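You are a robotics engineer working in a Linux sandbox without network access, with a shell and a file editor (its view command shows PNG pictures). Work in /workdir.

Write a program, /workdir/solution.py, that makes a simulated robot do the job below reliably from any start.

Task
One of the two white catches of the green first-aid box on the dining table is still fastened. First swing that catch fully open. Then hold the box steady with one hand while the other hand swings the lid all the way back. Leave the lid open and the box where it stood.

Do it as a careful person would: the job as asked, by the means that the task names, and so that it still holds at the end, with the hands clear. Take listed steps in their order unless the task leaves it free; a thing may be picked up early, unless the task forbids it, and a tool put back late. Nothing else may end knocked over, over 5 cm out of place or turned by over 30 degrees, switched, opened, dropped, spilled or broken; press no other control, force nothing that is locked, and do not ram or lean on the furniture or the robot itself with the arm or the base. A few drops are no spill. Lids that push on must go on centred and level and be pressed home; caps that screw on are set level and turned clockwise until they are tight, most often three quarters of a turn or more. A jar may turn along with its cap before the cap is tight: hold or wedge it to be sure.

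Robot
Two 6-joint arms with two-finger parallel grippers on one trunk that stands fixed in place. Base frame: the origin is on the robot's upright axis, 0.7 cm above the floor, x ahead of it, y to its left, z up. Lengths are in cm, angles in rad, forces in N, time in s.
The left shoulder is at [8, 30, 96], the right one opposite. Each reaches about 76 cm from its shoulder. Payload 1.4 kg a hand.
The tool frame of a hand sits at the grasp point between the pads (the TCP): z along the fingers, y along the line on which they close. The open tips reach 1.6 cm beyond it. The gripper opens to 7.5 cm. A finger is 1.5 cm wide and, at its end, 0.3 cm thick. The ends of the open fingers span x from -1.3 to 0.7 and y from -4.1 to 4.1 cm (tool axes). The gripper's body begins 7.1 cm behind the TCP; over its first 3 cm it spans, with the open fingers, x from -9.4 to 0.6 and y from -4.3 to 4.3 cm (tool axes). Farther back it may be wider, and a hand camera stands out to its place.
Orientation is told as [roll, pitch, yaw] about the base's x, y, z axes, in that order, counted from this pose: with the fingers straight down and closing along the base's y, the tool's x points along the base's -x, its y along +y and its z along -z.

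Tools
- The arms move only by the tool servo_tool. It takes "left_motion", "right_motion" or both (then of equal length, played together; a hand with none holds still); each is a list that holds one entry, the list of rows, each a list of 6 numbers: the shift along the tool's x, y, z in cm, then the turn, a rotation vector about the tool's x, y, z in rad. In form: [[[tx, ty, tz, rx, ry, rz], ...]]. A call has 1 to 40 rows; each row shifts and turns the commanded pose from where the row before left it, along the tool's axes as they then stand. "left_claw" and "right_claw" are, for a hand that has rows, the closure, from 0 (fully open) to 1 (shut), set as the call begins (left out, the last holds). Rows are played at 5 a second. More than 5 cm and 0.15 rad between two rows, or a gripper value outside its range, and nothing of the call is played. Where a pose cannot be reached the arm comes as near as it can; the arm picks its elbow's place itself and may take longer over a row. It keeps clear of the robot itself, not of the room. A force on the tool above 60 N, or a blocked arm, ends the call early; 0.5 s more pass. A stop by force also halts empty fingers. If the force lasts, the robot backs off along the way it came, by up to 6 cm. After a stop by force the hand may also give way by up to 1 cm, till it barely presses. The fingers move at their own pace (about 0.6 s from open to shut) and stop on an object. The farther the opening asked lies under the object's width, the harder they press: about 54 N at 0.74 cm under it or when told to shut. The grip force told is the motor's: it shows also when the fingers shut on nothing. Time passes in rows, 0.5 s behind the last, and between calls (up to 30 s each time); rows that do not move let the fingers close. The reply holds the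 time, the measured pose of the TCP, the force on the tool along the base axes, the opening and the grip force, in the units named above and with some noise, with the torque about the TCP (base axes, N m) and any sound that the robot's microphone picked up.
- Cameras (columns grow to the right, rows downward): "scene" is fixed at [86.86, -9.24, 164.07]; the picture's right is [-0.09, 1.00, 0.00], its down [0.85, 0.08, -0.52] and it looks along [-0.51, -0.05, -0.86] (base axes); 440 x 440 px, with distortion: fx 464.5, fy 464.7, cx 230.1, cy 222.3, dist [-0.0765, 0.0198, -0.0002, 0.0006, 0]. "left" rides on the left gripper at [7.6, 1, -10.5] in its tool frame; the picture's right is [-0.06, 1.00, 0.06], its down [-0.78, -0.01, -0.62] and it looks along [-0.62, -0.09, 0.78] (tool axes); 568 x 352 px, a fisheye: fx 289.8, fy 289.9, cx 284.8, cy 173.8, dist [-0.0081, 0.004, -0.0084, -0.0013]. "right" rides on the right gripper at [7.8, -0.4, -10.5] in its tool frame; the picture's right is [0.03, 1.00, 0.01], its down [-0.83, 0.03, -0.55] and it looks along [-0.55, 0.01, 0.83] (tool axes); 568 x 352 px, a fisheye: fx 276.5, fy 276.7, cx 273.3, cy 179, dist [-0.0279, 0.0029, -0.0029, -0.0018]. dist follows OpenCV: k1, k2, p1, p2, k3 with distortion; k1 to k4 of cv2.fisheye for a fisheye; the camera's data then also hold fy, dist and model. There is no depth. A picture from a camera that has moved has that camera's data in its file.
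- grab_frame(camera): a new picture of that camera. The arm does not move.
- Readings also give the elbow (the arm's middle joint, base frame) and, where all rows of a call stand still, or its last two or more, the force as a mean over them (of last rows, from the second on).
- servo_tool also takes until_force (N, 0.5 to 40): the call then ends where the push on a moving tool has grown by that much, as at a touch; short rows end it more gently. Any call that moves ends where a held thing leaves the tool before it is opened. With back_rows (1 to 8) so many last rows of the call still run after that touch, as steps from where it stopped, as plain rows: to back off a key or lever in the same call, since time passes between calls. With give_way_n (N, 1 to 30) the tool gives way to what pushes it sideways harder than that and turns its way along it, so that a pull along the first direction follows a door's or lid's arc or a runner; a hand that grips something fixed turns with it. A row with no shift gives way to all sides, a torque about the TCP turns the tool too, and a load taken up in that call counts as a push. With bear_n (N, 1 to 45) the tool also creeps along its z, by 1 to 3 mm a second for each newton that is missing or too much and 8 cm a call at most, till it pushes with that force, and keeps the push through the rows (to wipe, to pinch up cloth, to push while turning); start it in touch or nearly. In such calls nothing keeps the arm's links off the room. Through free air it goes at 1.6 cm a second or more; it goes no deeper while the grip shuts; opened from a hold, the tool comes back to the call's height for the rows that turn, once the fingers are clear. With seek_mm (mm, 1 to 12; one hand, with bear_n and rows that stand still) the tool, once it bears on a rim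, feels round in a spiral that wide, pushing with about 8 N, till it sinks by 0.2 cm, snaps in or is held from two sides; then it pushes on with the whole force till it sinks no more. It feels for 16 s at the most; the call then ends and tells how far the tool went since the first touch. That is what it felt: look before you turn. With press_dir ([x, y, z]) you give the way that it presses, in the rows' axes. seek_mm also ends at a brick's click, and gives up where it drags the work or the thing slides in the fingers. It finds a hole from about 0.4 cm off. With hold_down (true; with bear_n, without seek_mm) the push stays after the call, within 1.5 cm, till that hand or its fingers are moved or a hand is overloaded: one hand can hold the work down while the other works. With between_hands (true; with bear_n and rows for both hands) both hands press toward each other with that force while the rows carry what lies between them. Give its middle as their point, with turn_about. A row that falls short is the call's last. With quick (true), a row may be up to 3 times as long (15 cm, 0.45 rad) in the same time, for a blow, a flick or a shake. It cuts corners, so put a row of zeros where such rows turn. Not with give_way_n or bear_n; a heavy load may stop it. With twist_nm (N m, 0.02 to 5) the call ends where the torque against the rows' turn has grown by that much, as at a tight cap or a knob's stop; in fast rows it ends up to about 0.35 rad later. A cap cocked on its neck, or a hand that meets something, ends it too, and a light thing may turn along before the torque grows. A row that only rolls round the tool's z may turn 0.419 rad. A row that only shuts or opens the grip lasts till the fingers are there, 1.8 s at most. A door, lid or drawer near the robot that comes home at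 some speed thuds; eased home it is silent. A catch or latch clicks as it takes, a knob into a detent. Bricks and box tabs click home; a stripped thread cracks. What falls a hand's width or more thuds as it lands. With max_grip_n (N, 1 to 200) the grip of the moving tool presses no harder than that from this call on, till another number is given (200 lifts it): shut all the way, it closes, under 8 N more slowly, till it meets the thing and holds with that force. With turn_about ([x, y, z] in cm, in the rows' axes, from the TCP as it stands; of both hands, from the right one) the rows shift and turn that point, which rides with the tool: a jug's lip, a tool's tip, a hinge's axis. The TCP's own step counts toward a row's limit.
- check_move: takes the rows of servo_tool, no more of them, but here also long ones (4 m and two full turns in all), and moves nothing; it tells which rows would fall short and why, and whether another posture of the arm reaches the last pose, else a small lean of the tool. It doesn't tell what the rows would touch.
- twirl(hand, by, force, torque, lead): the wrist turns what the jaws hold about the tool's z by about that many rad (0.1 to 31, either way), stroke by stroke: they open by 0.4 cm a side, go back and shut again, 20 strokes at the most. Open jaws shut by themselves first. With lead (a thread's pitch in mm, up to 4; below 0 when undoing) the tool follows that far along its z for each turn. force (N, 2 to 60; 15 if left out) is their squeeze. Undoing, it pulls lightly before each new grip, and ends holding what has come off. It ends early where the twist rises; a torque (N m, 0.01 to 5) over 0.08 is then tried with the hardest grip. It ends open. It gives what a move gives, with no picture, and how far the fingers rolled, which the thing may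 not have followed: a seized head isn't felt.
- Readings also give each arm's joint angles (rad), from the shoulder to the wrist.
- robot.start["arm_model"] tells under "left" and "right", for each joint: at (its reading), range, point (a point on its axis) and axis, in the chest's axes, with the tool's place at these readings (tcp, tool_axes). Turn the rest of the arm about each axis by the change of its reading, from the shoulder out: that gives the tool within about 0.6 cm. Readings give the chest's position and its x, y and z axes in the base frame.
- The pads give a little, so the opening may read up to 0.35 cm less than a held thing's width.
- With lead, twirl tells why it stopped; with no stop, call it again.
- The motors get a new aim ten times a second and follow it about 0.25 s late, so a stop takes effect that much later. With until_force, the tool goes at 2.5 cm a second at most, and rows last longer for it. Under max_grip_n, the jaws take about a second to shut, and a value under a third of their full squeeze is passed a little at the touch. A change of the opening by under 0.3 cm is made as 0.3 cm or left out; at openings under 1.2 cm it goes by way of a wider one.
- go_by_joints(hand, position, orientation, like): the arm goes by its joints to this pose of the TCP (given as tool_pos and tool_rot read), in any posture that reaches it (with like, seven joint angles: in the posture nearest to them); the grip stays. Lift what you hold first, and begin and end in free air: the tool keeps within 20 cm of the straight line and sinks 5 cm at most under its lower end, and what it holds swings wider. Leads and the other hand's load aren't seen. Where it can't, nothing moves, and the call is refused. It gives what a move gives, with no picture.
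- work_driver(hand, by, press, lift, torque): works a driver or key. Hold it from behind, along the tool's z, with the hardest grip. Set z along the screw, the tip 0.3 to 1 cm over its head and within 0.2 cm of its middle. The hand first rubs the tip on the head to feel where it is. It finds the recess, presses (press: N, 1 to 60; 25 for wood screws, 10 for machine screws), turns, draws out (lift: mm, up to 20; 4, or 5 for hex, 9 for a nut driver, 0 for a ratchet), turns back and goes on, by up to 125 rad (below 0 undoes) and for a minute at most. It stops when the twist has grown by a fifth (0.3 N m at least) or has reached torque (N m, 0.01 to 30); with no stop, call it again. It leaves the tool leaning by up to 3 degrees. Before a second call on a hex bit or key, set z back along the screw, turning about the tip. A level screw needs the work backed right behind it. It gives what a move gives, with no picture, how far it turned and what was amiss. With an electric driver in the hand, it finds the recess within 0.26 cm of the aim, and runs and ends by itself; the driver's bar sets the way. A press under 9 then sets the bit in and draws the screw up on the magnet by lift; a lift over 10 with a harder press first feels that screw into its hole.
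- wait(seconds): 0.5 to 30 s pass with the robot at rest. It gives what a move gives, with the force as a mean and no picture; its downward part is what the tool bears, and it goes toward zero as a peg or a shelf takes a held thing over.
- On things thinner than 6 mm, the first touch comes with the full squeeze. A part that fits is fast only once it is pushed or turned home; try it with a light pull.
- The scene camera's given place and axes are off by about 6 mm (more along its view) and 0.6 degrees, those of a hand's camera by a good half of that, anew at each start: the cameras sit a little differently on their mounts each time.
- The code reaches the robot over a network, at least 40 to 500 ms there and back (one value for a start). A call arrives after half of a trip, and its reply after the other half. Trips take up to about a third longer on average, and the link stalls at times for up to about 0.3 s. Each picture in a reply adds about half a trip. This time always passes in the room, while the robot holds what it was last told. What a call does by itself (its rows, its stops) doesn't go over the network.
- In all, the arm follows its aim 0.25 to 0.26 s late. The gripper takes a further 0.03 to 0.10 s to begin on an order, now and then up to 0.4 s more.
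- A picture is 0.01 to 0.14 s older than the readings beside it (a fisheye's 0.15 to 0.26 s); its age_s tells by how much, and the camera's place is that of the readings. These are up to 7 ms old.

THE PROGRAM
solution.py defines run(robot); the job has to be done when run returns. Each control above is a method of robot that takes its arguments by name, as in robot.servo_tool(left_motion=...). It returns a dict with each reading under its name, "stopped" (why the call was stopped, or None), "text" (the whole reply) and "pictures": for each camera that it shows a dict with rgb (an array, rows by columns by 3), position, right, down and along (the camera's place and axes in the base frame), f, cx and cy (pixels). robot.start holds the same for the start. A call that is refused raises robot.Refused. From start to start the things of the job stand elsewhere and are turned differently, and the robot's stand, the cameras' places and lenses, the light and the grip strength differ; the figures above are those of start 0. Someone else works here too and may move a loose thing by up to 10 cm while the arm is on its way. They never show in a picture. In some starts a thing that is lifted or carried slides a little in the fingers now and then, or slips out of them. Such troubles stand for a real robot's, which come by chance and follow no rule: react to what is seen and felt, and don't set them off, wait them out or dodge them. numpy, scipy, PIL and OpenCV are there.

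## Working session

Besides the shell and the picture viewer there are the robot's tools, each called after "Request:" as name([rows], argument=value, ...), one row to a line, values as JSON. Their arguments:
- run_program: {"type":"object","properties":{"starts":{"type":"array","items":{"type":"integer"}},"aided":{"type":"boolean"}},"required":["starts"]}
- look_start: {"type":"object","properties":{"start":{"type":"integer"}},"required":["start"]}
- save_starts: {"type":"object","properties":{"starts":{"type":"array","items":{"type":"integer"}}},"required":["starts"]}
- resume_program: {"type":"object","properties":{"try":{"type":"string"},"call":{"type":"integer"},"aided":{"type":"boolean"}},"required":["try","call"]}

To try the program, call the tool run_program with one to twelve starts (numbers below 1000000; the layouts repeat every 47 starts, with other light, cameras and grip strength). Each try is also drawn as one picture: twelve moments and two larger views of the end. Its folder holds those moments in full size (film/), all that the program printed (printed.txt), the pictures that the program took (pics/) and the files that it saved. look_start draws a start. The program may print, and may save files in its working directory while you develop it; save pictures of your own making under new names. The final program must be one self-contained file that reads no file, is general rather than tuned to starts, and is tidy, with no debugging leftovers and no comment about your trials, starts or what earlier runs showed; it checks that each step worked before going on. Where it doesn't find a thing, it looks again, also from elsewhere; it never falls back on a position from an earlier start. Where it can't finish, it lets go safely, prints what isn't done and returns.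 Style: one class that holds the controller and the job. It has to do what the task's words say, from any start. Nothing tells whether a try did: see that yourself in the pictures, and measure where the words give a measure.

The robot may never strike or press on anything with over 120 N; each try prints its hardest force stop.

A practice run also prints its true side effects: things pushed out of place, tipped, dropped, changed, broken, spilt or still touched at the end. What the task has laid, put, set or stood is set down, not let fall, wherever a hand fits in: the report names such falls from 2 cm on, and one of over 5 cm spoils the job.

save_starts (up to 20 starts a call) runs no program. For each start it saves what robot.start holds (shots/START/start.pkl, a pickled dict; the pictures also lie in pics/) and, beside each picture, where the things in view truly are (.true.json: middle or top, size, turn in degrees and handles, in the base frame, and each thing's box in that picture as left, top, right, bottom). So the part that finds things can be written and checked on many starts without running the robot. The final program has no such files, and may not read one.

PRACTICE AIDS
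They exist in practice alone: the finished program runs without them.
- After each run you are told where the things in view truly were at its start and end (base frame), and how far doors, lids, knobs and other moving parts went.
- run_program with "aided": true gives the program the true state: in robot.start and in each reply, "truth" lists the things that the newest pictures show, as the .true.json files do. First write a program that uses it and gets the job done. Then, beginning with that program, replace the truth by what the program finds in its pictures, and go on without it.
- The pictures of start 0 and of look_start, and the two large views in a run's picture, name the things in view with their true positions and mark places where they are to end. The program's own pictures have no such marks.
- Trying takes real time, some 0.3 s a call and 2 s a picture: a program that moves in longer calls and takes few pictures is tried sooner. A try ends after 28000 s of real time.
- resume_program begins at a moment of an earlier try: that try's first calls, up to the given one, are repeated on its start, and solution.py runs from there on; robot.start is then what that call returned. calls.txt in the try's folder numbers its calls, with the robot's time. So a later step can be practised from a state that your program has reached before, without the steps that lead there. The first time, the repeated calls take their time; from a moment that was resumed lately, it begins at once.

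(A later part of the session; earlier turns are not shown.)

```bash
cd /workdir && cat build.sh && wc -l src/*.py && cat src/a_geom.py src/c_plan.py
```

```text
#!/bin/sh
cd /workdir; cat src/[a-d]_*.py > solution.py
[ "$1" = dev ] && cat dev/hooks.py >> solution.py
python3 -m py_compile solution.py && wc -l solution.py
  176 src/a_geom.py
  284 src/b_vision.py
  242 src/c_plan.py
  337 src/d_job.py
 1039 total
"""Open the green first-aid box: unfasten its catch, then hold the box and swing the lid back.

Lengths are in cm, angles in rad, forces in N. The box frame has its origin on the table under
the middle of the box, u along its length, v toward its hinge and z up.
"""
import itertools
from collections import namedtuple

import cv2
import numpy as np
from numpy.linalg import inv, norm
from scipy.spatial.distance import cdist
from scipy.spatial.transform import Rotation

HANDS = ("left", "right")
SIDE = {"left": 1, "right": -1}
DEG = np.pi / 180
X_AXIS, Y_AXIS, Z_AXIS = np.eye(3)

# The arms, by their six moving joints.
JOINT_LOW = np.array([-2.58, -1.536, 0.242, -1.536, 0.035, -2.06])
JOINT_HIGH = np.array([3.02, 2.06, 3.05, 1.536, 3.107, 2.06])
JOINT_STIFFNESS = np.array([80.0, 80, 80, 10, 10, 10])  # N m / rad
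UPPER_ARM, FOREARM, WRIST_LINK, ELBOW_OFFSET = 26.4, 25.22, 7.39, 0.242
SHOULDER = np.array([6.0, 30, 96])
JOINT_FRICTION = np.array([3, 10, 9, 6, 5, 5]) / 1000  # how far the aims run ahead of moving joints, at least
MOST_LEAD, MOST_STRAIN = 0.045, 0.34  # how far they may run ahead in free air, and when pressing
MOST_SPAN = 50.9  # from the shoulder to the end of the forearm
WRIST = np.array([-4.4, 0, -16.65])  # in the tool frame
TIP = np.array([0.1, 0, 1.6])
FULL_OPENING = 7.5
# A finger is straight on the camera's side and flares on the other: z, x of that edge, thickness.
FINGER = np.array([(-7.2, -9.4, 2.9), (-5.7, -7, 2.8), (-3.5, -4.5, 1.8), (-2.5, -3.4, 1.39), (-1.5, -2.68, 0.96),
                   (-0.5, -2.08, 0.69), (0.5, -1.39, 0.52), (1.3, -0.62, 0.38), (1.6, -0.3, 0.3)])
FINGER_FRONT, FINGER_FLARE = 0.65, 38 * DEG

# The box. Its state is three angles: left catch, right catch, lid.
HALF_LENGTH, HALF_DEPTH, RIM, LID_TOP = 12.5, 8.5, 7.0, 8.4
HINGE = np.array([0, 8.7, 7.2])
CATCH_U = (-8.0, 8.0)
CAP_BACK = -8.0  # v of the edge with which a fastened catch overlaps the lid
TAB_WIDTH, TAB_THICKNESS, TAB_HEIGHT = 4.0, 0.6, 7.7
CATCH_OPEN, LID_OPEN = 90 * DEG, 100 * DEG
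LID = 2
GREEN, WHITE = 1, 2


# ---------------------------------------------------------------- geometry

def unit(v):
    v = np.asarray(v, float)
    return v / norm(v, axis=-1, keepdims=True)


def turn(axis, angle=1.0):
    """Rotation matrices about an axis, for one angle or for an array of them."""
    vec = np.asarray(axis, float) * np.asarray(angle, float)[..., None]
    return Rotation.from_rotvec(vec.reshape(-1, 3)).as_matrix().reshape(vec.shape + (3,))


def rotvec(R):
    return Rotation.from_matrix(R).as_rotvec()


def pose(R=np.eye(3), p=(0, 0, 0)):
    p = np.asarray(p, float)
    T = np.zeros(np.broadcast_shapes(R.shape[:-2], p.shape[:-1]) + (4, 4))
    T[..., :3, :3], T[..., :3, 3], T[..., 3, 3] = R, p, 1
    return T


def place(R, target, point=TIP):
    """The tool pose of orientation R that puts a point of the tool on the target."""
    return pose(R, target - (R @ np.asarray(point, float)[..., None])[..., 0])


def shifted(T, shift):
    return pose(p=shift) @ T


def backed(T, distance):
    return T @ pose(p=[0, 0, -distance])


def apply(T, points):
    points = np.asarray(points, float)
    if points.ndim == 1:
        return T[..., :3, :3] @ points + T[..., :3, 3]
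    return points @ np.swapaxes(T[..., :3, :3], -1, -2) + T[..., None, :3, 3]


def vectors(*columns):
    return np.stack(np.broadcast_arrays(*columns), -1).astype(float)


def grid(*axes):
    return [a.ravel() for a in np.meshgrid(*axes, indexing="ij")]


def lid_frame(angle):
    return place(turn(-X_AXIS, angle), HINGE, HINGE)


def arc_angle(point):
    """The angle at which a point of the box frame stands about the lid's hinge."""
    return np.arctan2(point[2] - HINGE[2], HINGE[1] - point[1])


def catch_frame(angle):
    pivot = np.array([0, -8.93, 4.7])
    return place(turn(X_AXIS, angle), pivot, pivot)


# ---------------------------------------------------------------- the arm

def inverse_kinematics(hand, T):
    """Joint angles for tool poses, and how far each pose stretches the arm."""
    s = SIDE[hand]
    x, z = T[..., :3, 0], T[..., :3, 2]
    wrist = apply(T, WRIST) - SHOULDER * [1, s, 1]
    heading = np.arctan2(wrist[..., 1], wrist[..., 0])
    ahead = vectors(np.cos(heading), np.sin(heading), 0)
    aside = np.arcsin(np.clip((z * np.cross(Z_AXIS, ahead)).sum(-1), -1, 1))
    dip = np.arctan2(-z[..., 2], (z * ahead).sum(-1))
    out = norm(wrist[..., :2], axis=-1) - 2 - WRIST_LINK * np.cos(dip)
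    height = wrist[..., 2] + WRIST_LINK * np.sin(dip)
    span = np.hypot(out, height)
    a, b = UPPER_ARM, FOREARM
    rise = np.arctan2(height, out) + np.arccos(np.clip((a * a + span ** 2 - b * b) / (2 * a * span), -1, 1))
    elbow = ELBOW_OFFSET + np.arccos(np.clip((span ** 2 - a * a - b * b) / (2 * a * b), -1, 1))
    under = -ahead * np.sin(dip)[..., None] - Z_AXIS * np.cos(dip)[..., None]
    roll = np.arctan2((np.cross(under, x) * z).sum(-1), (under * x).sum(-1))
    return vectors(-s * heading, np.pi / 2 - rise, elbow, dip + rise - elbow, np.pi / 2 + s * aside, -s * roll), span


def forward_kinematics(hand, q):
    """The tool pose, and a point and the direction of each joint's axis."""
    s = SIDE[hand]
    q = np.moveaxis(np.asarray(q, float), -1, 0)[..., None]
    ahead = X_AXIS * np.cos(q[0]) - s * Y_AXIS * np.sin(q[0])
    across = np.cross(Z_AXIS, ahead)

    def raised(angle):
        return ahead * np.cos(angle) + Z_AXIS * np.sin(angle)

    rise, aside, roll = np.pi / 2 - q[1], s * (q[4] - np.pi / 2), -s * q[5]
    dip = q[3] + q[2] - rise
    base = SHOULDER * [1, s, 1] + 0 * ahead
    shoulder = base + 2 * ahead
    elbow = shoulder + UPPER_ARM * raised(rise)
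    knuckle = elbow + FOREARM * raised(rise - q[2] + ELBOW_OFFSET)
    wrist = knuckle + WRIST_LINK * raised(-dip)
    under = raised(-dip - np.pi / 2)
    z = raised(-dip) * np.cos(aside) + across * np.sin(aside)
    x = under * np.cos(roll) + np.cross(z, under) * np.sin(roll)
    points = np.stack([base, shoulder, elbow, knuckle, wrist, wrist], -2)
    axes = np.stack([0 * ahead - s * Z_AXIS, across, across, across, -s * under, -s * z], -2)
    return place(np.stack([x, np.cross(z, x), z], -1), wrist, WRIST), points, axes


def within_reach(hand, T):
    """Tool poses, pointed farther outward about their fingertips where they would overstretch the arm."""
    tip = apply(T, TIP)
    axis = unit(np.cross(tip - apply(T, WRIST), tip - SHOULDER * [1, SIDE[hand], 1]))
    for _ in range(8):
        excess = np.clip(inverse_kinematics(hand, T)[1] - MOST_SPAN, 0, 1)
        T = place(turn(axis, excess / 25) @ T[..., :3, :3], tip)
    return T


def joint_torques(hand, q, force):
    """The joint torques (N m) with which the fingertips exert a force."""
    T, points, axes = forward_kinematics(hand, q)
    return np.cross(axes, apply(T, TIP)[..., None, :] - points) @ force / 100


# ---------------------------------------------------------------- planning

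# Balls (x, y, z, radius) in the tool frame that cover the hand but for its fingertips.
HAND_BALLS = np.array(
    [(x, s * y, z, r) for s in (-1, 1) for x, y, z, r in
     [(-0.5, 2.6, -4.5, 1.2), (-4.2, 2.6, -4.5, 1.2), (-1.2, 3, -8.6, 2), (-4.4, 3, -8.6, 2), (-7.6, 3, -8.6, 2)]]
    + [(-4.4, 0, -12, 4), (-4.4, 0, -16.6, 4.5), (2, 0, -11.5, 1.5), (5, 0, -11.5, 1.5), (8.6, 0, -11.4, 2.4)])
ARM_RADII = np.r_[HAND_BALLS[:, 3], 4.5, 4, 4, 4, 5, 4, 4, 4, 5]
CLUTTER_HEIGHT = 8.0  # room left under wrists and cameras for whatever else stands on the table
PRY_PRESSES = (14, 24, 36, 48)
SQUEEZE = 12
CATCH_STROKE = [(-8.7, 8.75), (-9.5, 8.5), (-10.3, 7.6), (-11.1, 6.6), (-11.5, 5.6), (-11.6, 4.6)]  # v, z of the tips
RIM_OPENING = 2.6
UNFIT = 1000.0

# A grip on the lid's tab, in the shut lid's frame: the tool's orientation, how it turns against the lid
# over the swing, the spot on the tab, the point of the tool on it, and the tab's width between the pads.
Grip = namedtuple("Grip", "R spin spot pad width cost")
# A hold on the box: shut fingertips against a wall with this outward normal, then, from the lid
# angle crack on, a pinch over that wall's rim.
Hold = namedtuple("Hold", "brace normal crack pinch cost")


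def pick(options, index):
    return type(options)(*(field[index] for field in options))


def joined(*families):
    return type(families[0])(*map(np.concatenate, zip(*families)))


def cheapest(cost, most):
    return np.argsort(cost)[:min(most, (cost < UNFIT / 4).sum())]


def penalty(value, good, bad):
    """0 where a value is good, rising to 1 where it gets bad, and over UNFIT beyond that."""
    x = np.maximum((value - good) / (bad - good), 0)
    return np.where(x > 1, UNFIT * x, x * x)


def hover(G):
    return shifted(backed(G, 4), 2.5 * Z_AXIS)


def arm_balls(hand, T, q):
    joints = forward_kinematics(hand, q)[1]
    forearm = np.linspace(joints[..., 3, :], joints[..., 2, :], 4, endpoint=False, axis=-2)
    upper_arm = np.linspace(joints[..., 2, :], joints[..., 1, :], 5, axis=-2)
    return np.concatenate([apply(T, HAND_BALLS[:, :3]), forearm, upper_arm], -2)


def lid_clearance(balls, angle, radii=ARM_RADII):
    local = apply(lid_frame(-angle), balls) - (RIM + LID_TOP) / 2 * Z_AXIS
    gap = norm(np.maximum(np.abs(local) - [HALF_LENGTH, HALF_DEPTH, (LID_TOP - RIM) / 2], 0), axis=-1)
    return (gap - radii).min(-1)


def arm_clearance(balls, others):
    gap = cdist(balls.reshape(-1, 3), others).reshape(*balls.shape[:-1], -1)
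    return (gap - ARM_RADII[:, None] - ARM_RADII).min((-1, -2))


def joint_margin(q):
    return np.minimum(q - JOINT_LOW, JOINT_HIGH - q).min(-1)


def rate(hand, box, G, lid=0.0):
    """How awkward tool poses G (box frame) are; also their joint angles and the balls of the arm."""
    q, span = inverse_kinematics(hand, box @ G)
    world = arm_balls(hand, box @ G, q)
    balls = apply(inv(box), world)
    cost = (3 * penalty(span, 45, 50.7) + 2 * penalty(joint_margin(q), 0.35, 0.1)
            + penalty((world[..., 0] - ARM_RADII)[..., :len(HAND_BALLS)].min(-1), 21, 15)
            + penalty((balls[..., 2] - ARM_RADII)[..., 10:].min(-1), CLUTTER_HEIGHT + 3, CLUTTER_HEIGHT + 0.3)
            + penalty(lid_clearance(balls, lid), 2, 0.3))
    return cost, q, balls


def fingertip_corners(G):
    return apply(G, finger_sections(0, TIP[2:]).reshape(-1, 3))


def plan_pry(box, catch):
    """The hand and the pose that set the shut fingertips on the lid, right behind a catch.

    The fingers part toward the catch, and the one next to it stands a little higher than the other.
    """
    tilt, skew, lean, flip = grid(np.arange(14, 25, 2) * DEG, np.arange(-24, 25, 6) * DEG,
                                  np.arange(-50, 51, 5) * DEG, [0, np.pi])
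    R = turn(Z_AXIS, skew) @ turn(-X_AXIS, tilt) @ turn(Y_AXIS, np.pi + lean) @ turn(Z_AXIS, flip)
    corners = fingertip_corners(pose(R))
    lowest = corners[np.arange(len(R)), corners[..., 2].argmin(1)]
    G = pose(R, vectors(CATCH_U[catch] - lowest[:, 0], CAP_BACK - corners[..., 1].min(1), LID_TOP - lowest[:, 2]))
    plans = []
    for hand in HANDS:
        cost, q, _ = rate(hand, box, G)
        torque = joint_torques(hand, q, -PRY_PRESSES[2] * Z_AXIS)
        cost += (0.3 * rate(hand, box, hover(G))[0] + 6 * penalty(np.abs(torque[:, 3:]).max(1), 1.5, 7)
                 + penalty(joint_margin(q + torque / JOINT_STIFFNESS), 0.25, 0.05)
                 + penalty(np.abs(tilt - 16 * DEG), 0, 9 * DEG) + 2 * penalty(np.abs(skew), 0, 25 * DEG)
                 + penalty(np.abs(lean), 0, 51 * DEG))
        plans += [(cost[i], hand, G[i]) for i in cheapest(cost, 1)]
    return min(plans, key=lambda plan: plan[0])[1:] if plans else None


def end_grips():
    """Grips across the tab's length, in which the tab can pivot between the pads as the lid swings.

    The hand leans over the lid by an angle that goes from first to last (below 0: out in front of it),
    and along the box by slant; flip is 1 with the camera on the side of the lid's top, else -1.
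    """
    ways = [(first, last, 0, flip) for flip, low, high in ((1, -160, 44), (-1, -195, 0))
            for first in range(-76, high + 1, 4) for last in range(first, low - 1, -10)]
    ways += [(first, last, slant, 1) for slant in (-16, -8, 8, 16)
             for first in range(0, 45, 4) for last in range(first, -17, -4)]
    first, last, slant, flip = (np.array(ways) * [DEG, DEG, DEG, 1]).T
    R = turn(-X_AXIS, first) @ turn(Y_AXIS, np.pi + slant) @ turn(Z_AXIS, flip * np.pi / 2)
    edge = np.clip(first + (flip < 0) * FINGER_FLARE, 0, 1)
    stand_off = np.maximum(1.05, (0.75 + 0.7 * np.sin(edge)) / np.cos(edge))
    depth = np.minimum(0.8, 0.95 - TAB_WIDTH / 2 * np.abs(np.sin(slant))) - 0.3 * np.sin(edge)
    cost = 2 * ((last - first) / LID_OPEN) ** 2 + 6 * np.abs(slant) + 2 * penalty(edge, 15 * DEG, 46 * DEG)
    return Grip(R, vectors(first - last, 0, 0), vectors(0, -HALF_DEPTH - stand_off, TAB_HEIGHT),
                vectors(0, 0, depth), np.full(len(R), TAB_WIDTH), cost)


def face_grips():
    """Grips across the tab's thickness; the hand comes from the front (bearing 0) or from a side."""
    flip, bearing, dip, swerve, last_dip = grid([-1, 1], np.arange(-50, 91, 10) * DEG, np.arange(25, 46, 5) * DEG,
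                                                np.arange(-40, 41, 20) * DEG, np.arange(-30, 31, 15) * DEG)

    def orientation(bearing, dip):
        return turn(Z_AXIS, -flip * bearing) @ turn(-X_AXIS, np.pi / 2 + dip) @ turn(Z_AXIS, (1 + flip) * np.pi / 2)

    R = orientation(bearing, dip)
    spin = rotvec(orientation(np.clip(bearing + swerve, -50 * DEG, 90 * DEG), last_dip) @ inv(R))
    cost = (2 * (norm(spin, axis=1) / 1.2) ** 2 + 3 * penalty(dip, 10 * DEG, 46 * DEG)
            + penalty(np.abs(last_dip), 0, 31 * DEG))
    aside = np.sin(bearing)
    bite = 0.45 + 0.45 * aside ** 2
    stand_off = 0.15 + 0.22 * aside ** 2 + bite * np.cos(bearing) + FINGER_FRONT * np.abs(aside)
    return Grip(R, spin, vectors(-0.6 * flip * aside, -HALF_DEPTH - stand_off, TAB_HEIGHT), vectors(0, 0, TIP[2] - bite),
                TAB_THICKNESS / np.cos(dip) + 2 * bite * np.tan(dip), cost)


def tab_pose(grip, angle):
    """The tool pose (box frame) of a grip on the tab, with the lid at that angle."""
    return lid_frame(angle) @ place(turn(grip.spin, min(angle / LID_OPEN, 1)) @ grip.R, grip.spot, grip.pad)


def finger_points(G, opening):
    return apply(G, finger_sections(opening, np.linspace(1.6, -5.7, 20)).reshape(-1, 3))


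def against_wall(G, normal):
    """Poses G, shifted till the shut fingers just touch the wall with this outward normal."""
    nearest = np.einsum("...ki,...i->...k", finger_points(G, 0), normal).min(-1)
    return shifted(G, normal * (np.abs(normal) @ [HALF_LENGTH, HALF_DEPTH, 0] - nearest)[..., None])


def end_holds():
    """Holds on an end wall; the hand tilts outward, clear of the lid, and may lean along the wall."""
    end, v, tilt, lean, flip = grid([-1, 1], np.arange(-6, 5, 2), np.arange(35, 56, 5) * DEG,
                                    np.arange(-50, 51, 10) * DEG, [-1, 1])
    R = turn(Y_AXIS, end * tilt) @ turn(X_AXIS, np.pi + lean) @ turn(Z_AXIS, flip * np.pi / 2)
    pinch = place(R, vectors(end * (HALF_LENGTH - 0.5), v, RIM - 0.6 - 0.55 * np.tan(tilt)))
    points = finger_points(pinch, RIM_OPENING)
    elevation = np.arctan2(points[..., 2] + 0.8 - RIM, HALF_DEPTH - points[..., 1])
    crack = np.where(np.abs(points[..., 0]) < HALF_LENGTH, elevation, 0).max(1)
    cost = 8 * penalty(crack, 8 * DEG, 52 * DEG) + 3 * penalty(tilt, 33 * DEG, 61 * DEG) + (lean / (60 * DEG)) ** 2
    normal = vectors(end, 0, 0)
    return Hold(against_wall(pinch, normal), normal, crack, pinch, cost)


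def back_holds():
    """Holds against the back wall throughout the swing, for when no end wall can be reached."""
    u, tilt, heading, flip = grid(np.arange(-10, 11, 5), np.arange(50, 71, 10) * DEG,
                                  np.arange(-40, 41, 20) * DEG, [-1, 1])
    R = turn(Z_AXIS, heading) @ turn(X_AXIS, np.pi - tilt) @ turn(Z_AXIS, (1 + flip) * np.pi / 2)
    normal = np.tile(Y_AXIS, (len(R), 1))
    brace = against_wall(place(R, vectors(u, HALF_DEPTH, RIM - 2.5)), normal)
    return Hold(brace, normal, np.full(len(R), LID_OPEN), brace, 15 + np.abs(u) / 10 + heading ** 2)


def plan_swings(hand, box, angles):
    """The best feasible grips for a hand to carry the tab through the lid's arc, and the arm's balls on it."""
    grips = joined(end_grips(), face_grips())
    G = np.stack([tab_pose(grips, angle) for angle in angles], 1)
    cost, q, balls = rate(hand, box, G, angles)
    cost = (grips.cost + cost.max(1) + cost.mean(1) + penalty(np.abs(np.diff(q, axis=1)).max((1, 2)), 0.3, 0.7)
            + 0.3 * rate(hand, box, hover(G[:, 0]))[0] + 0.3 * rate(hand, box, backed(G[:, -1], 4), LID_OPEN)[0])
    keep = cheapest(cost, 300)
    return pick(grips._replace(cost=cost), keep), balls[keep]


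def plan_holds(hand, box, angles):
    """The best feasible holds for a hand, and the arm's balls in them."""
    for holds in (end_holds(), back_holds()):
        cost, _, balls = rate(hand, box, holds.pinch)
        swept = np.min([lid_clearance(balls, angle) for angle in angles], axis=0)
        hover_cost, _, hover_balls = rate(hand, box, hover(holds.brace))
        cost += holds.cost + penalty(swept, 1.5, 0.2) + 0.3 * rate(hand, box, holds.brace)[0] + 0.3 * hover_cost
        for i in cheapest(cost, 80):
            yield pick(holds._replace(cost=cost), i), balls[i], hover_balls[i]


def plan_lid(box):
    """Which hand swings the lid with what grip, and how the other one holds the box."""
    angles = np.linspace(0, LID_OPEN, 11)
    plans = []
    for swinger, holder in itertools.permutations(HANDS):
        grips, swing_balls = plan_swings(swinger, box, angles)
        for hold, hold_balls, hover_balls in plan_holds(holder, box, angles) if len(swing_balls) else ():
            gap = np.c_[arm_clearance(swing_balls[:, ::2], hold_balls), arm_clearance(swing_balls[:, 0], hover_balls)]
            cost = hold.cost + grips.cost + 4 * penalty(gap.min(1), 8, 3.5)
            plans += [(cost[i], swinger, pick(grips, i), holder, hold) for i in cheapest(cost, 1)]
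    return min(plans, key=lambda plan: plan[0])[1:] if plans else None


def plan_travel(hand, box, lid, start, goal, other_balls):
    """Tool poses (base frame) from start to goal, joint by joint, arched over the table as far as needed."""
    first, last = inverse_kinematics(hand, within_reach(hand, np.array([start, goal])))[0]
    share = np.linspace(0, 1, 4 + int(np.abs(last - first).max() / 0.08))[1:, None]
    direct = forward_kinematics(hand, first + share * (last - first))[0]
    toward_shoulder = unit((SHOULDER * [1, SIDE[hand], 1] - direct[:, :3, 3]) * [1, 1, 0])
    arch = np.sin(np.pi * share) ** 0.7 * (share < 1)
    best = None
    for lift, pull in itertools.product((0, 3, 6, 10, 15), (0, 4, 8, 14)):
        path = shifted(direct, arch * (lift * Z_AXIS + pull * toward_shoulder))
        q, span = inverse_kinematics(hand, path)
        balls, fingers = arm_balls(hand, path, q), finger_points(path, FULL_OPENING)
        height = np.minimum((balls[..., 2] - ARM_RADII).min(1), fingers[..., 2].min(1))
        floor = min(box[2, 3] + LID_TOP + 3, height[-1])
        lid_gap = np.minimum(lid_clearance(apply(inv(box), balls), lid), lid_clearance(apply(inv(box), fingers), lid, 0))
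        shortfall = np.max([floor - height, min(3, lid_gap[0], lid_gap[-1]) - lid_gap, span - MOST_SPAN,
                            5 - arm_clearance(balls, other_balls), 20 * (0.05 - joint_margin(q))], axis=0)
        cost = 20 * np.maximum(shortfall, 0).sum() + lift + pull
        if best is None or cost < best[0]:
            best = cost, path
    return best[1]
```

```bash
cd /workdir && cat src/d_job.py
```

```text
# ---------------------------------------------------------------- the job

def motion_rows(start, path, step):
    """servo_tool rows that lead from a pose through the poses of a path."""
    rows = []
    for goal in path:
        spin, shift = rotvec(start[:3, :3].T @ goal[:3, :3]), goal[:3, 3] - start[:3, 3]
        share = np.linspace(0, 1, 2 + int(max(norm(shift) / step, norm(spin) / 0.14)))
        poses = pose(start[:3, :3] @ turn(spin, share), start[:3, 3] + share[:, None] * shift)
        steps = inv(poses[:-1]) @ poses[1:]
        rows += np.c_[steps[:, :3, 3], rotvec(steps[:, :3, :3])].tolist()
        start = goal
    return rows


def displacement(box, other):
    """How far the box's corners lie apart in two poses, at most."""
    corners = vectors(*grid([-HALF_LENGTH, HALF_LENGTH], [-HALF_DEPTH, HALF_DEPTH], [0]))
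    return norm(apply(box, corners) - apply(other, corners), axis=1).max()


def require(condition, trouble):
    if not condition:
        raise RuntimeError(trouble)


class FirstAidOpener:
    """Drives the two soft arms by their cameras, and does the job with them."""

    def __init__(self, robot):
        self.robot = robot
        self.troubles = (RuntimeError, robot.Refused)
        self.reading = robot.start
        self.aim = {hand: self.measured(hand) for hand in HANDS}
        self.rest_pose = {hand: shifted(self.aim[hand], [-5, 9 * SIDE[hand], 7]) for hand in HANDS}
        self.mount = {}
        for hand in HANDS:
            picture = robot.start["pictures"][hand]
            self.mount[hand] = camera_mount(picture, inv(self.aim[hand]) @ camera_pose(picture))
        # Where a hand truly is, against its readings: a shift (base frame) and a turn (tool frame).
        self.error = {hand: (np.zeros(3), np.eye(3)) for hand in HANDS}
        self.at_box = []
        self.box = self.origin = None
        self.state = np.zeros(3)

    # ---- readings

    def measured(self, hand):
        R = Rotation.from_euler("xyz", self.reading[f"{hand}_tool_rot"]).as_matrix() @ np.diag([-1.0, 1, -1])
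        return pose(R, self.reading[f"{hand}_tool_pos"])

    def opening(self, hand):
        return self.reading[f"{hand}_grip_width"]

    def holds(self, hand):
        return self.opening(hand) > 0.25 and abs(self.reading[f"{hand}_gripper_force"]) > 3

    def balls(self, hand):
        T = self.measured(hand)
        return arm_balls(hand, T, inverse_kinematics(hand, T)[0])

    def where(self, hand):
        """The hand's true pose in the box frame."""
        shift, twist = self.error[hand]
        return inv(self.box) @ shifted(self.measured(hand) @ pose(twist), shift)

    def as_read(self, hand, G):
        """What the readings tell when the hand truly is at G of the box frame."""
        shift, twist = self.error[hand]
        return within_reach(hand, shifted(self.box @ G, -shift) @ pose(twist.T))

    def miss(self, hand, G):
        return apply(self.where(hand), TIP) - apply(G, TIP)

    # ---- motion

    def play(self, paths, step=1.0, rest=1, **options):
        """Lead the aims of one or both hands along their paths (base frame); False if a grip gave on the way."""
        rows = {hand: motion_rows(self.aim[hand], path, step) for hand, path in paths.items()}
        count = max(map(len, rows.values())) + rest
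        rows = {hand: own + [[0.0] * 6] * (count - len(own)) for hand, own in rows.items()}
        for first in range(0, count, 40):
            chunk = {hand: own[first:first + 40] for hand, own in rows.items()}
            self.reading = self.robot.servo_tool(**{f"{hand}_motion": [own] for hand, own in chunk.items()}, **options)
            stop = self.reading["stopped"]
            if stop:
                self.aim = {hand: self.measured(hand) for hand in HANDS}
                require("left the tool" in stop, stop)
                return False
            for hand, own in chunk.items():
                for row in own:
                    self.aim[hand] = self.aim[hand] @ pose(turn(row[3:]), row[:3])
                if f"{hand} hand out of reach" in self.reading["text"]:
                    self.aim[hand] = self.measured(hand)
        return True

    def grip(self, hand, opening, force=200, rest=3):
        self.play({hand: []}, rest=rest, max_grip_n=force, **{f"{hand}_claw": max(0, 1 - opening / FULL_OPENING)})

    def squeeze(self, hand):
        """Shut the fingers gently, and let what they hold settle between them."""
        self.grip(hand, 0, SQUEEZE)
        self.play({hand: []}, rest=3)

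    def travel(self, hand, goal, opening=FULL_OPENING):
        other, = set(HANDS) - {hand}
        path = plan_travel(hand, self.box, self.state[LID], self.aim[hand], goal, self.balls(other))
        self.play({hand: path}, step=3, rest=3, max_grip_n=200, **{f"{hand}_claw": 1 - opening / FULL_OPENING})

    def aims_for(self, hand, path):
        """Aims for a path (box frame), with the lead that each joint needs against friction and sag."""
        q, aim = inverse_kinematics(hand, np.array([self.measured(hand), self.aim[hand]]))[0]
        lead, aims = np.clip(aim - q, -MOST_LEAD, MOST_LEAD), []
        for goal in inverse_kinematics(hand, self.as_read(hand, np.array(path)))[0]:
            lead = np.clip(lead + 4 * (goal - q), np.minimum(lead, -JOINT_FRICTION), np.maximum(lead, JOINT_FRICTION))
            aims.append(np.clip(goal + lead, JOINT_LOW + 0.01, JOINT_HIGH - 0.01))
            q = goal
        return forward_kinematics(hand, aims)[0]

    def move(self, hand, *path, step=1.0):
        return self.play({hand: self.aims_for(hand, path)}, step)

    def settle(self, hand, G, tolerance=0.12, tries=4):
        for _ in range(tries):
            self.move(hand, G)
            if norm(self.miss(hand, G)) < tolerance:
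                break

    def approach(self, hand, G, tolerance):
        """Bring the fingertips to a pose, and check by the hand's camera that they got there."""
        for _ in range(3):
            self.settle(hand, G, tolerance * 0.6)
            self.locate(hand)
            if norm(self.miss(hand, G)) < tolerance:
                return
        require(norm(self.miss(hand, G)) < 2.5 * tolerance, f"the {hand} hand does not get to its place")

    def arrive(self, hand, G, opening=FULL_OPENING):
        """Travel to a pose over the box, and check that the box is still there."""
        self.at_box.append(hand)
        self.travel(hand, self.as_read(hand, G), opening)
        expected = self.box
        self.track_box()
        require(displacement(self.box, expected) < 3, "the box has been moved")
        self.locate(hand)

    def press(self, hand, force):
        """Aim beyond where the hand is, so that the joints' springs press the fingertips down."""
        q = inverse_kinematics(hand, self.measured(hand))[0]
        strain = joint_torques(hand, q, -Z_AXIS) / JOINT_STIFFNESS
        goal = q + strain * min(force, MOST_STRAIN / np.abs(strain).max())
        steps = np.linspace(inverse_kinematics(hand, self.aim[hand])[0], goal, 5)[1:]
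        self.play({hand: forward_kinematics(hand, steps)[0]}, step=1.5)

    def withdraw(self, hand):
        """Let go, draw the fingers straight back and take the hand to its resting place."""
        if self.holds(hand):
            self.grip(hand, self.opening(hand) + 1.6)
        here = self.where(hand)
        self.move(hand, *[backed(here, distance) for distance in (1, 2, 3)], hover(here))
        self.travel(hand, self.rest_pose[hand], min(self.opening(hand), FULL_OPENING))
        self.at_box.remove(hand)

    # ---- looking

    def view(self, camera, picture=None):
        picture = picture or self.robot.grab_frame(camera=camera)["pictures"][camera]
        own_hand = (self.mount[camera], self.opening(camera)) if camera in HANDS else None
        arms = []
        for hand in set(HANDS) - {camera}:
            fingers = finger_sections(self.opening(hand), np.array([1, -0.5, -2.5])).mean(2).reshape(-1, 3)
            arms += [(self.balls(hand), ARM_RADII), (apply(self.measured(hand), fingers), [0.3, 0.8, 1.5] * 2)]
        return dict(picture, maps=colour_maps(picture), hidden=hidden_pixels(picture, own_hand, arms),
                    slack=2.5 if own_hand else 1.2, tilt=0.1 if own_hand else 0.01)

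    def locate(self, hand, joint=None):
        """Find the hand against the box by its camera, and with that the angle of a catch or of the lid."""
        view, guess = self.view(hand), self.where(hand) @ self.mount[hand]
        best = (-1,)
        for reach, nudge in [(20, 0 * X_AXIS), (45, 0 * X_AXIS), *[(30, n) for n in 1.5 * np.r_[np.eye(3), -np.eye(3)]]]:
            C, state = fit(view, shifted(guess, nudge), self.state, [LID] if joint == LID else [], reach)
            best = max(best, (match(view, C, state), C, state), key=lambda found: found[0])
            if best[0] > 0.75:
                break
        _, C, state = best
        if joint not in (None, LID):
            angles, evidence = scan_angle(view, C, state, joint)
            state[joint] = angles[evidence.argmax()]
            C, state = fit(view, C, state, [joint], 8)
        true, read = self.box @ C @ inv(self.mount[hand]), self.measured(hand)
        shift, twist = true[:3, 3] - read[:3, 3], read[:3, :3].T @ true[:3, :3]
        require(match(view, C, state) > 0.5 and norm(shift) < 5 and norm(rotvec(twist)) < 14 * DEG,
                f"the {hand} camera does not see the box where it should be")
        self.error[hand], self.state = (shift, twist), np.clip(state, 0, [CATCH_OPEN, CATCH_OPEN, LID_OPEN])

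    def track_box(self):
        """Follow the box and its lid by the scene camera; False if it does not see them well."""
        quality, box, state = follow_box(self.view("scene"), self.box, self.state)
        if quality > 0.7:
            self.box, self.state[LID] = box, np.clip(state[LID], 0, LID_OPEN)
        return quality > 0.7

    def find_box(self, picture=None):
        quality, box, state = find_shut_box(self.view("scene", picture))
        require(quality > 0.7, "the first-aid box is not to be seen")
        self.box, self.origin, self.state = box, box, state

    # ---- the catch

    def pry_catch(self, hand, G, force):
        """Pin the box down with one fingertip on its lid, and let the other finger push the catch off it."""
        self.approach(hand, shifted(G, [0, 0.7, 1.2]), 0.4)
        self.approach(hand, shifted(G, [0, 0.25, 0.35]), 0.2)
        self.settle(hand, shifted(G, [0, 0.03, 0.05]), tries=3)
        for push in (5, 0.6 * force, force):
            self.press(hand, push)
        self.grip(hand, 2.2)
        for push in (0.4 * force, 0):
            self.press(hand, push)
        self.move(hand, shifted(self.where(hand), 1.5 * Z_AXIS), hover(G))

    def lower_catch(self, hand, G, catch):
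        """Lead the shut fingertips down between the lid and the loose catch, which swings it to its stop."""
        arc = place(G[:3, :3], vectors(CATCH_U[catch], *np.transpose(CATCH_STROKE)))
        self.approach(hand, shifted(arc[0], 0.6 * Z_AXIS), 0.3)
        self.settle(hand, arc[0], 0.2)
        self.move(hand, *arc[1:-1], step=0.5)
        self.settle(hand, arc[-1], 0.25, tries=2)
        self.move(hand, shifted(arc[-1], [0, 0.4, 4]), hover(G))

    def open_catch(self, catch):
        plan = plan_pry(self.box, catch)
        require(plan, "the catch is out of reach")
        hand, G = plan
        self.arrive(hand, hover(G))
        presses = iter(PRY_PRESSES)
        for _ in range(len(PRY_PRESSES) + 2):
            loose = self.state[catch] > 10 * DEG
            self.grip(hand, 0)
            if loose:
                self.lower_catch(hand, G, catch)
            else:
                self.pry_catch(hand, G, next(presses, PRY_PRESSES[-1]))
            self.grip(hand, FULL_OPENING)
            self.locate(hand, catch)
            if loose and self.catch_is_open(catch):
                break
        self.withdraw(hand)

    # ---- the lid

    def take_tab(self, hand, grip):
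        lid = lid_frame(self.state[LID])
        G = inv(lid) @ tab_pose(grip, self.state[LID])
        self.arrive(hand, lid @ shifted(hover(G), -Y_AXIS), grip.width + 2.2)
        for _ in range(2):
            self.approach(hand, lid @ shifted(G, [0, -1.3, 0.3]), 0.4)
            self.approach(hand, lid @ G, 0.2)
            self.squeeze(hand)
            if self.holds(hand):
                return
            self.move(hand, shifted(self.where(hand), -1.8 * lid[:3, 1]))
            self.grip(hand, grip.width + 2.2)
            self.track_box()
            self.locate(hand)
        raise RuntimeError("the fingers do not get the lid's tab")

    def brace_box(self, hand, hold):
        self.arrive(hand, hover(hold.brace))
        self.grip(hand, 0)
        self.approach(hand, shifted(hold.brace, 0.8 * hold.normal), 0.4)
        self.settle(hand, shifted(hold.brace, -0.15 * hold.normal), tries=2)
        self.locate(hand)

    def pinch_wall(self, hand, hold):
        for _ in range(2):
            self.move(hand, shifted(backed(hold.pinch, 2), 0.3 * hold.normal))
            self.grip(hand, RIM_OPENING, rest=2)
            self.locate(hand, LID)
            self.approach(hand, hold.pinch, 0.25)
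            self.squeeze(hand)
            if self.holds(hand):
                return
        raise RuntimeError("the fingers do not get the box's wall")

    def carry_lid(self, hand, grip, end, holder=None, push=None):
        """Lead the tab along its arc in stages, each from where the scene camera sees it."""
        anchor = self.box
        for _ in range(10):
            start = self.state[LID]
            if abs(min(end, LID_OPEN) - start) < 1.5 * DEG:
                return
            goal = np.clip(end, start - 22 * DEG, start + 22 * DEG)
            angles = np.linspace(start, goal, 3 + int(abs(goal - start) / (0.6 * DEG)))[1:]
            paths = {hand: self.aims_for(hand, [inv(self.box) @ anchor @ tab_pose(grip, angle) for angle in angles])}
            if holder:
                paths[holder] = self.aims_for(holder, shifted(self.where(holder), np.outer(angles - start, push)))
            self.play(paths, step=2)
            require(self.holds(hand), "the lid's tab has slipped out of the fingers")
            self.state[LID] = np.clip(arc_angle(apply(self.where(hand), grip.pad)) - arc_angle(grip.spot), 0, LID_OPEN)
            if self.track_box():
                gap = apply(tab_pose(grip, self.state[LID]), grip.pad) - apply(self.where(hand), grip.pad)
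                self.error[hand] = self.error[hand][0] + self.box[:3, :3] @ gap, self.error[hand][1]
        raise RuntimeError("the lid does not follow the hand")

    def open_lid(self):
        plan = plan_lid(self.box)
        require(plan, "the lid is out of reach")
        swinger, grip, holder, hold = plan
        self.take_tab(swinger, grip)
        self.brace_box(holder, hold)
        self.locate(swinger)
        self.carry_lid(swinger, grip, max(hold.crack + 2 * DEG, self.state[LID]), holder, -1.0 * hold.normal)
        if hold.crack < LID_OPEN:
            self.pinch_wall(holder, hold)
            self.carry_lid(swinger, grip, LID_OPEN + 2 * DEG)
        self.withdraw(swinger)
        self.withdraw(holder)

    # ---- the whole

    def catch_is_open(self, catch):
        return self.state[catch] > CATCH_OPEN - 6 * DEG

    def do_job(self):
        self.find_box(self.reading["pictures"]["scene"])
        for catch in range(LID):
            if not self.catch_is_open(catch):
                self.open_catch(catch)
                require(self.catch_is_open(catch), "catch")
        self.track_box()
        self.open_lid()
        self.track_box()


def run(robot):
    FirstAidOpener(robot).do_job()
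```

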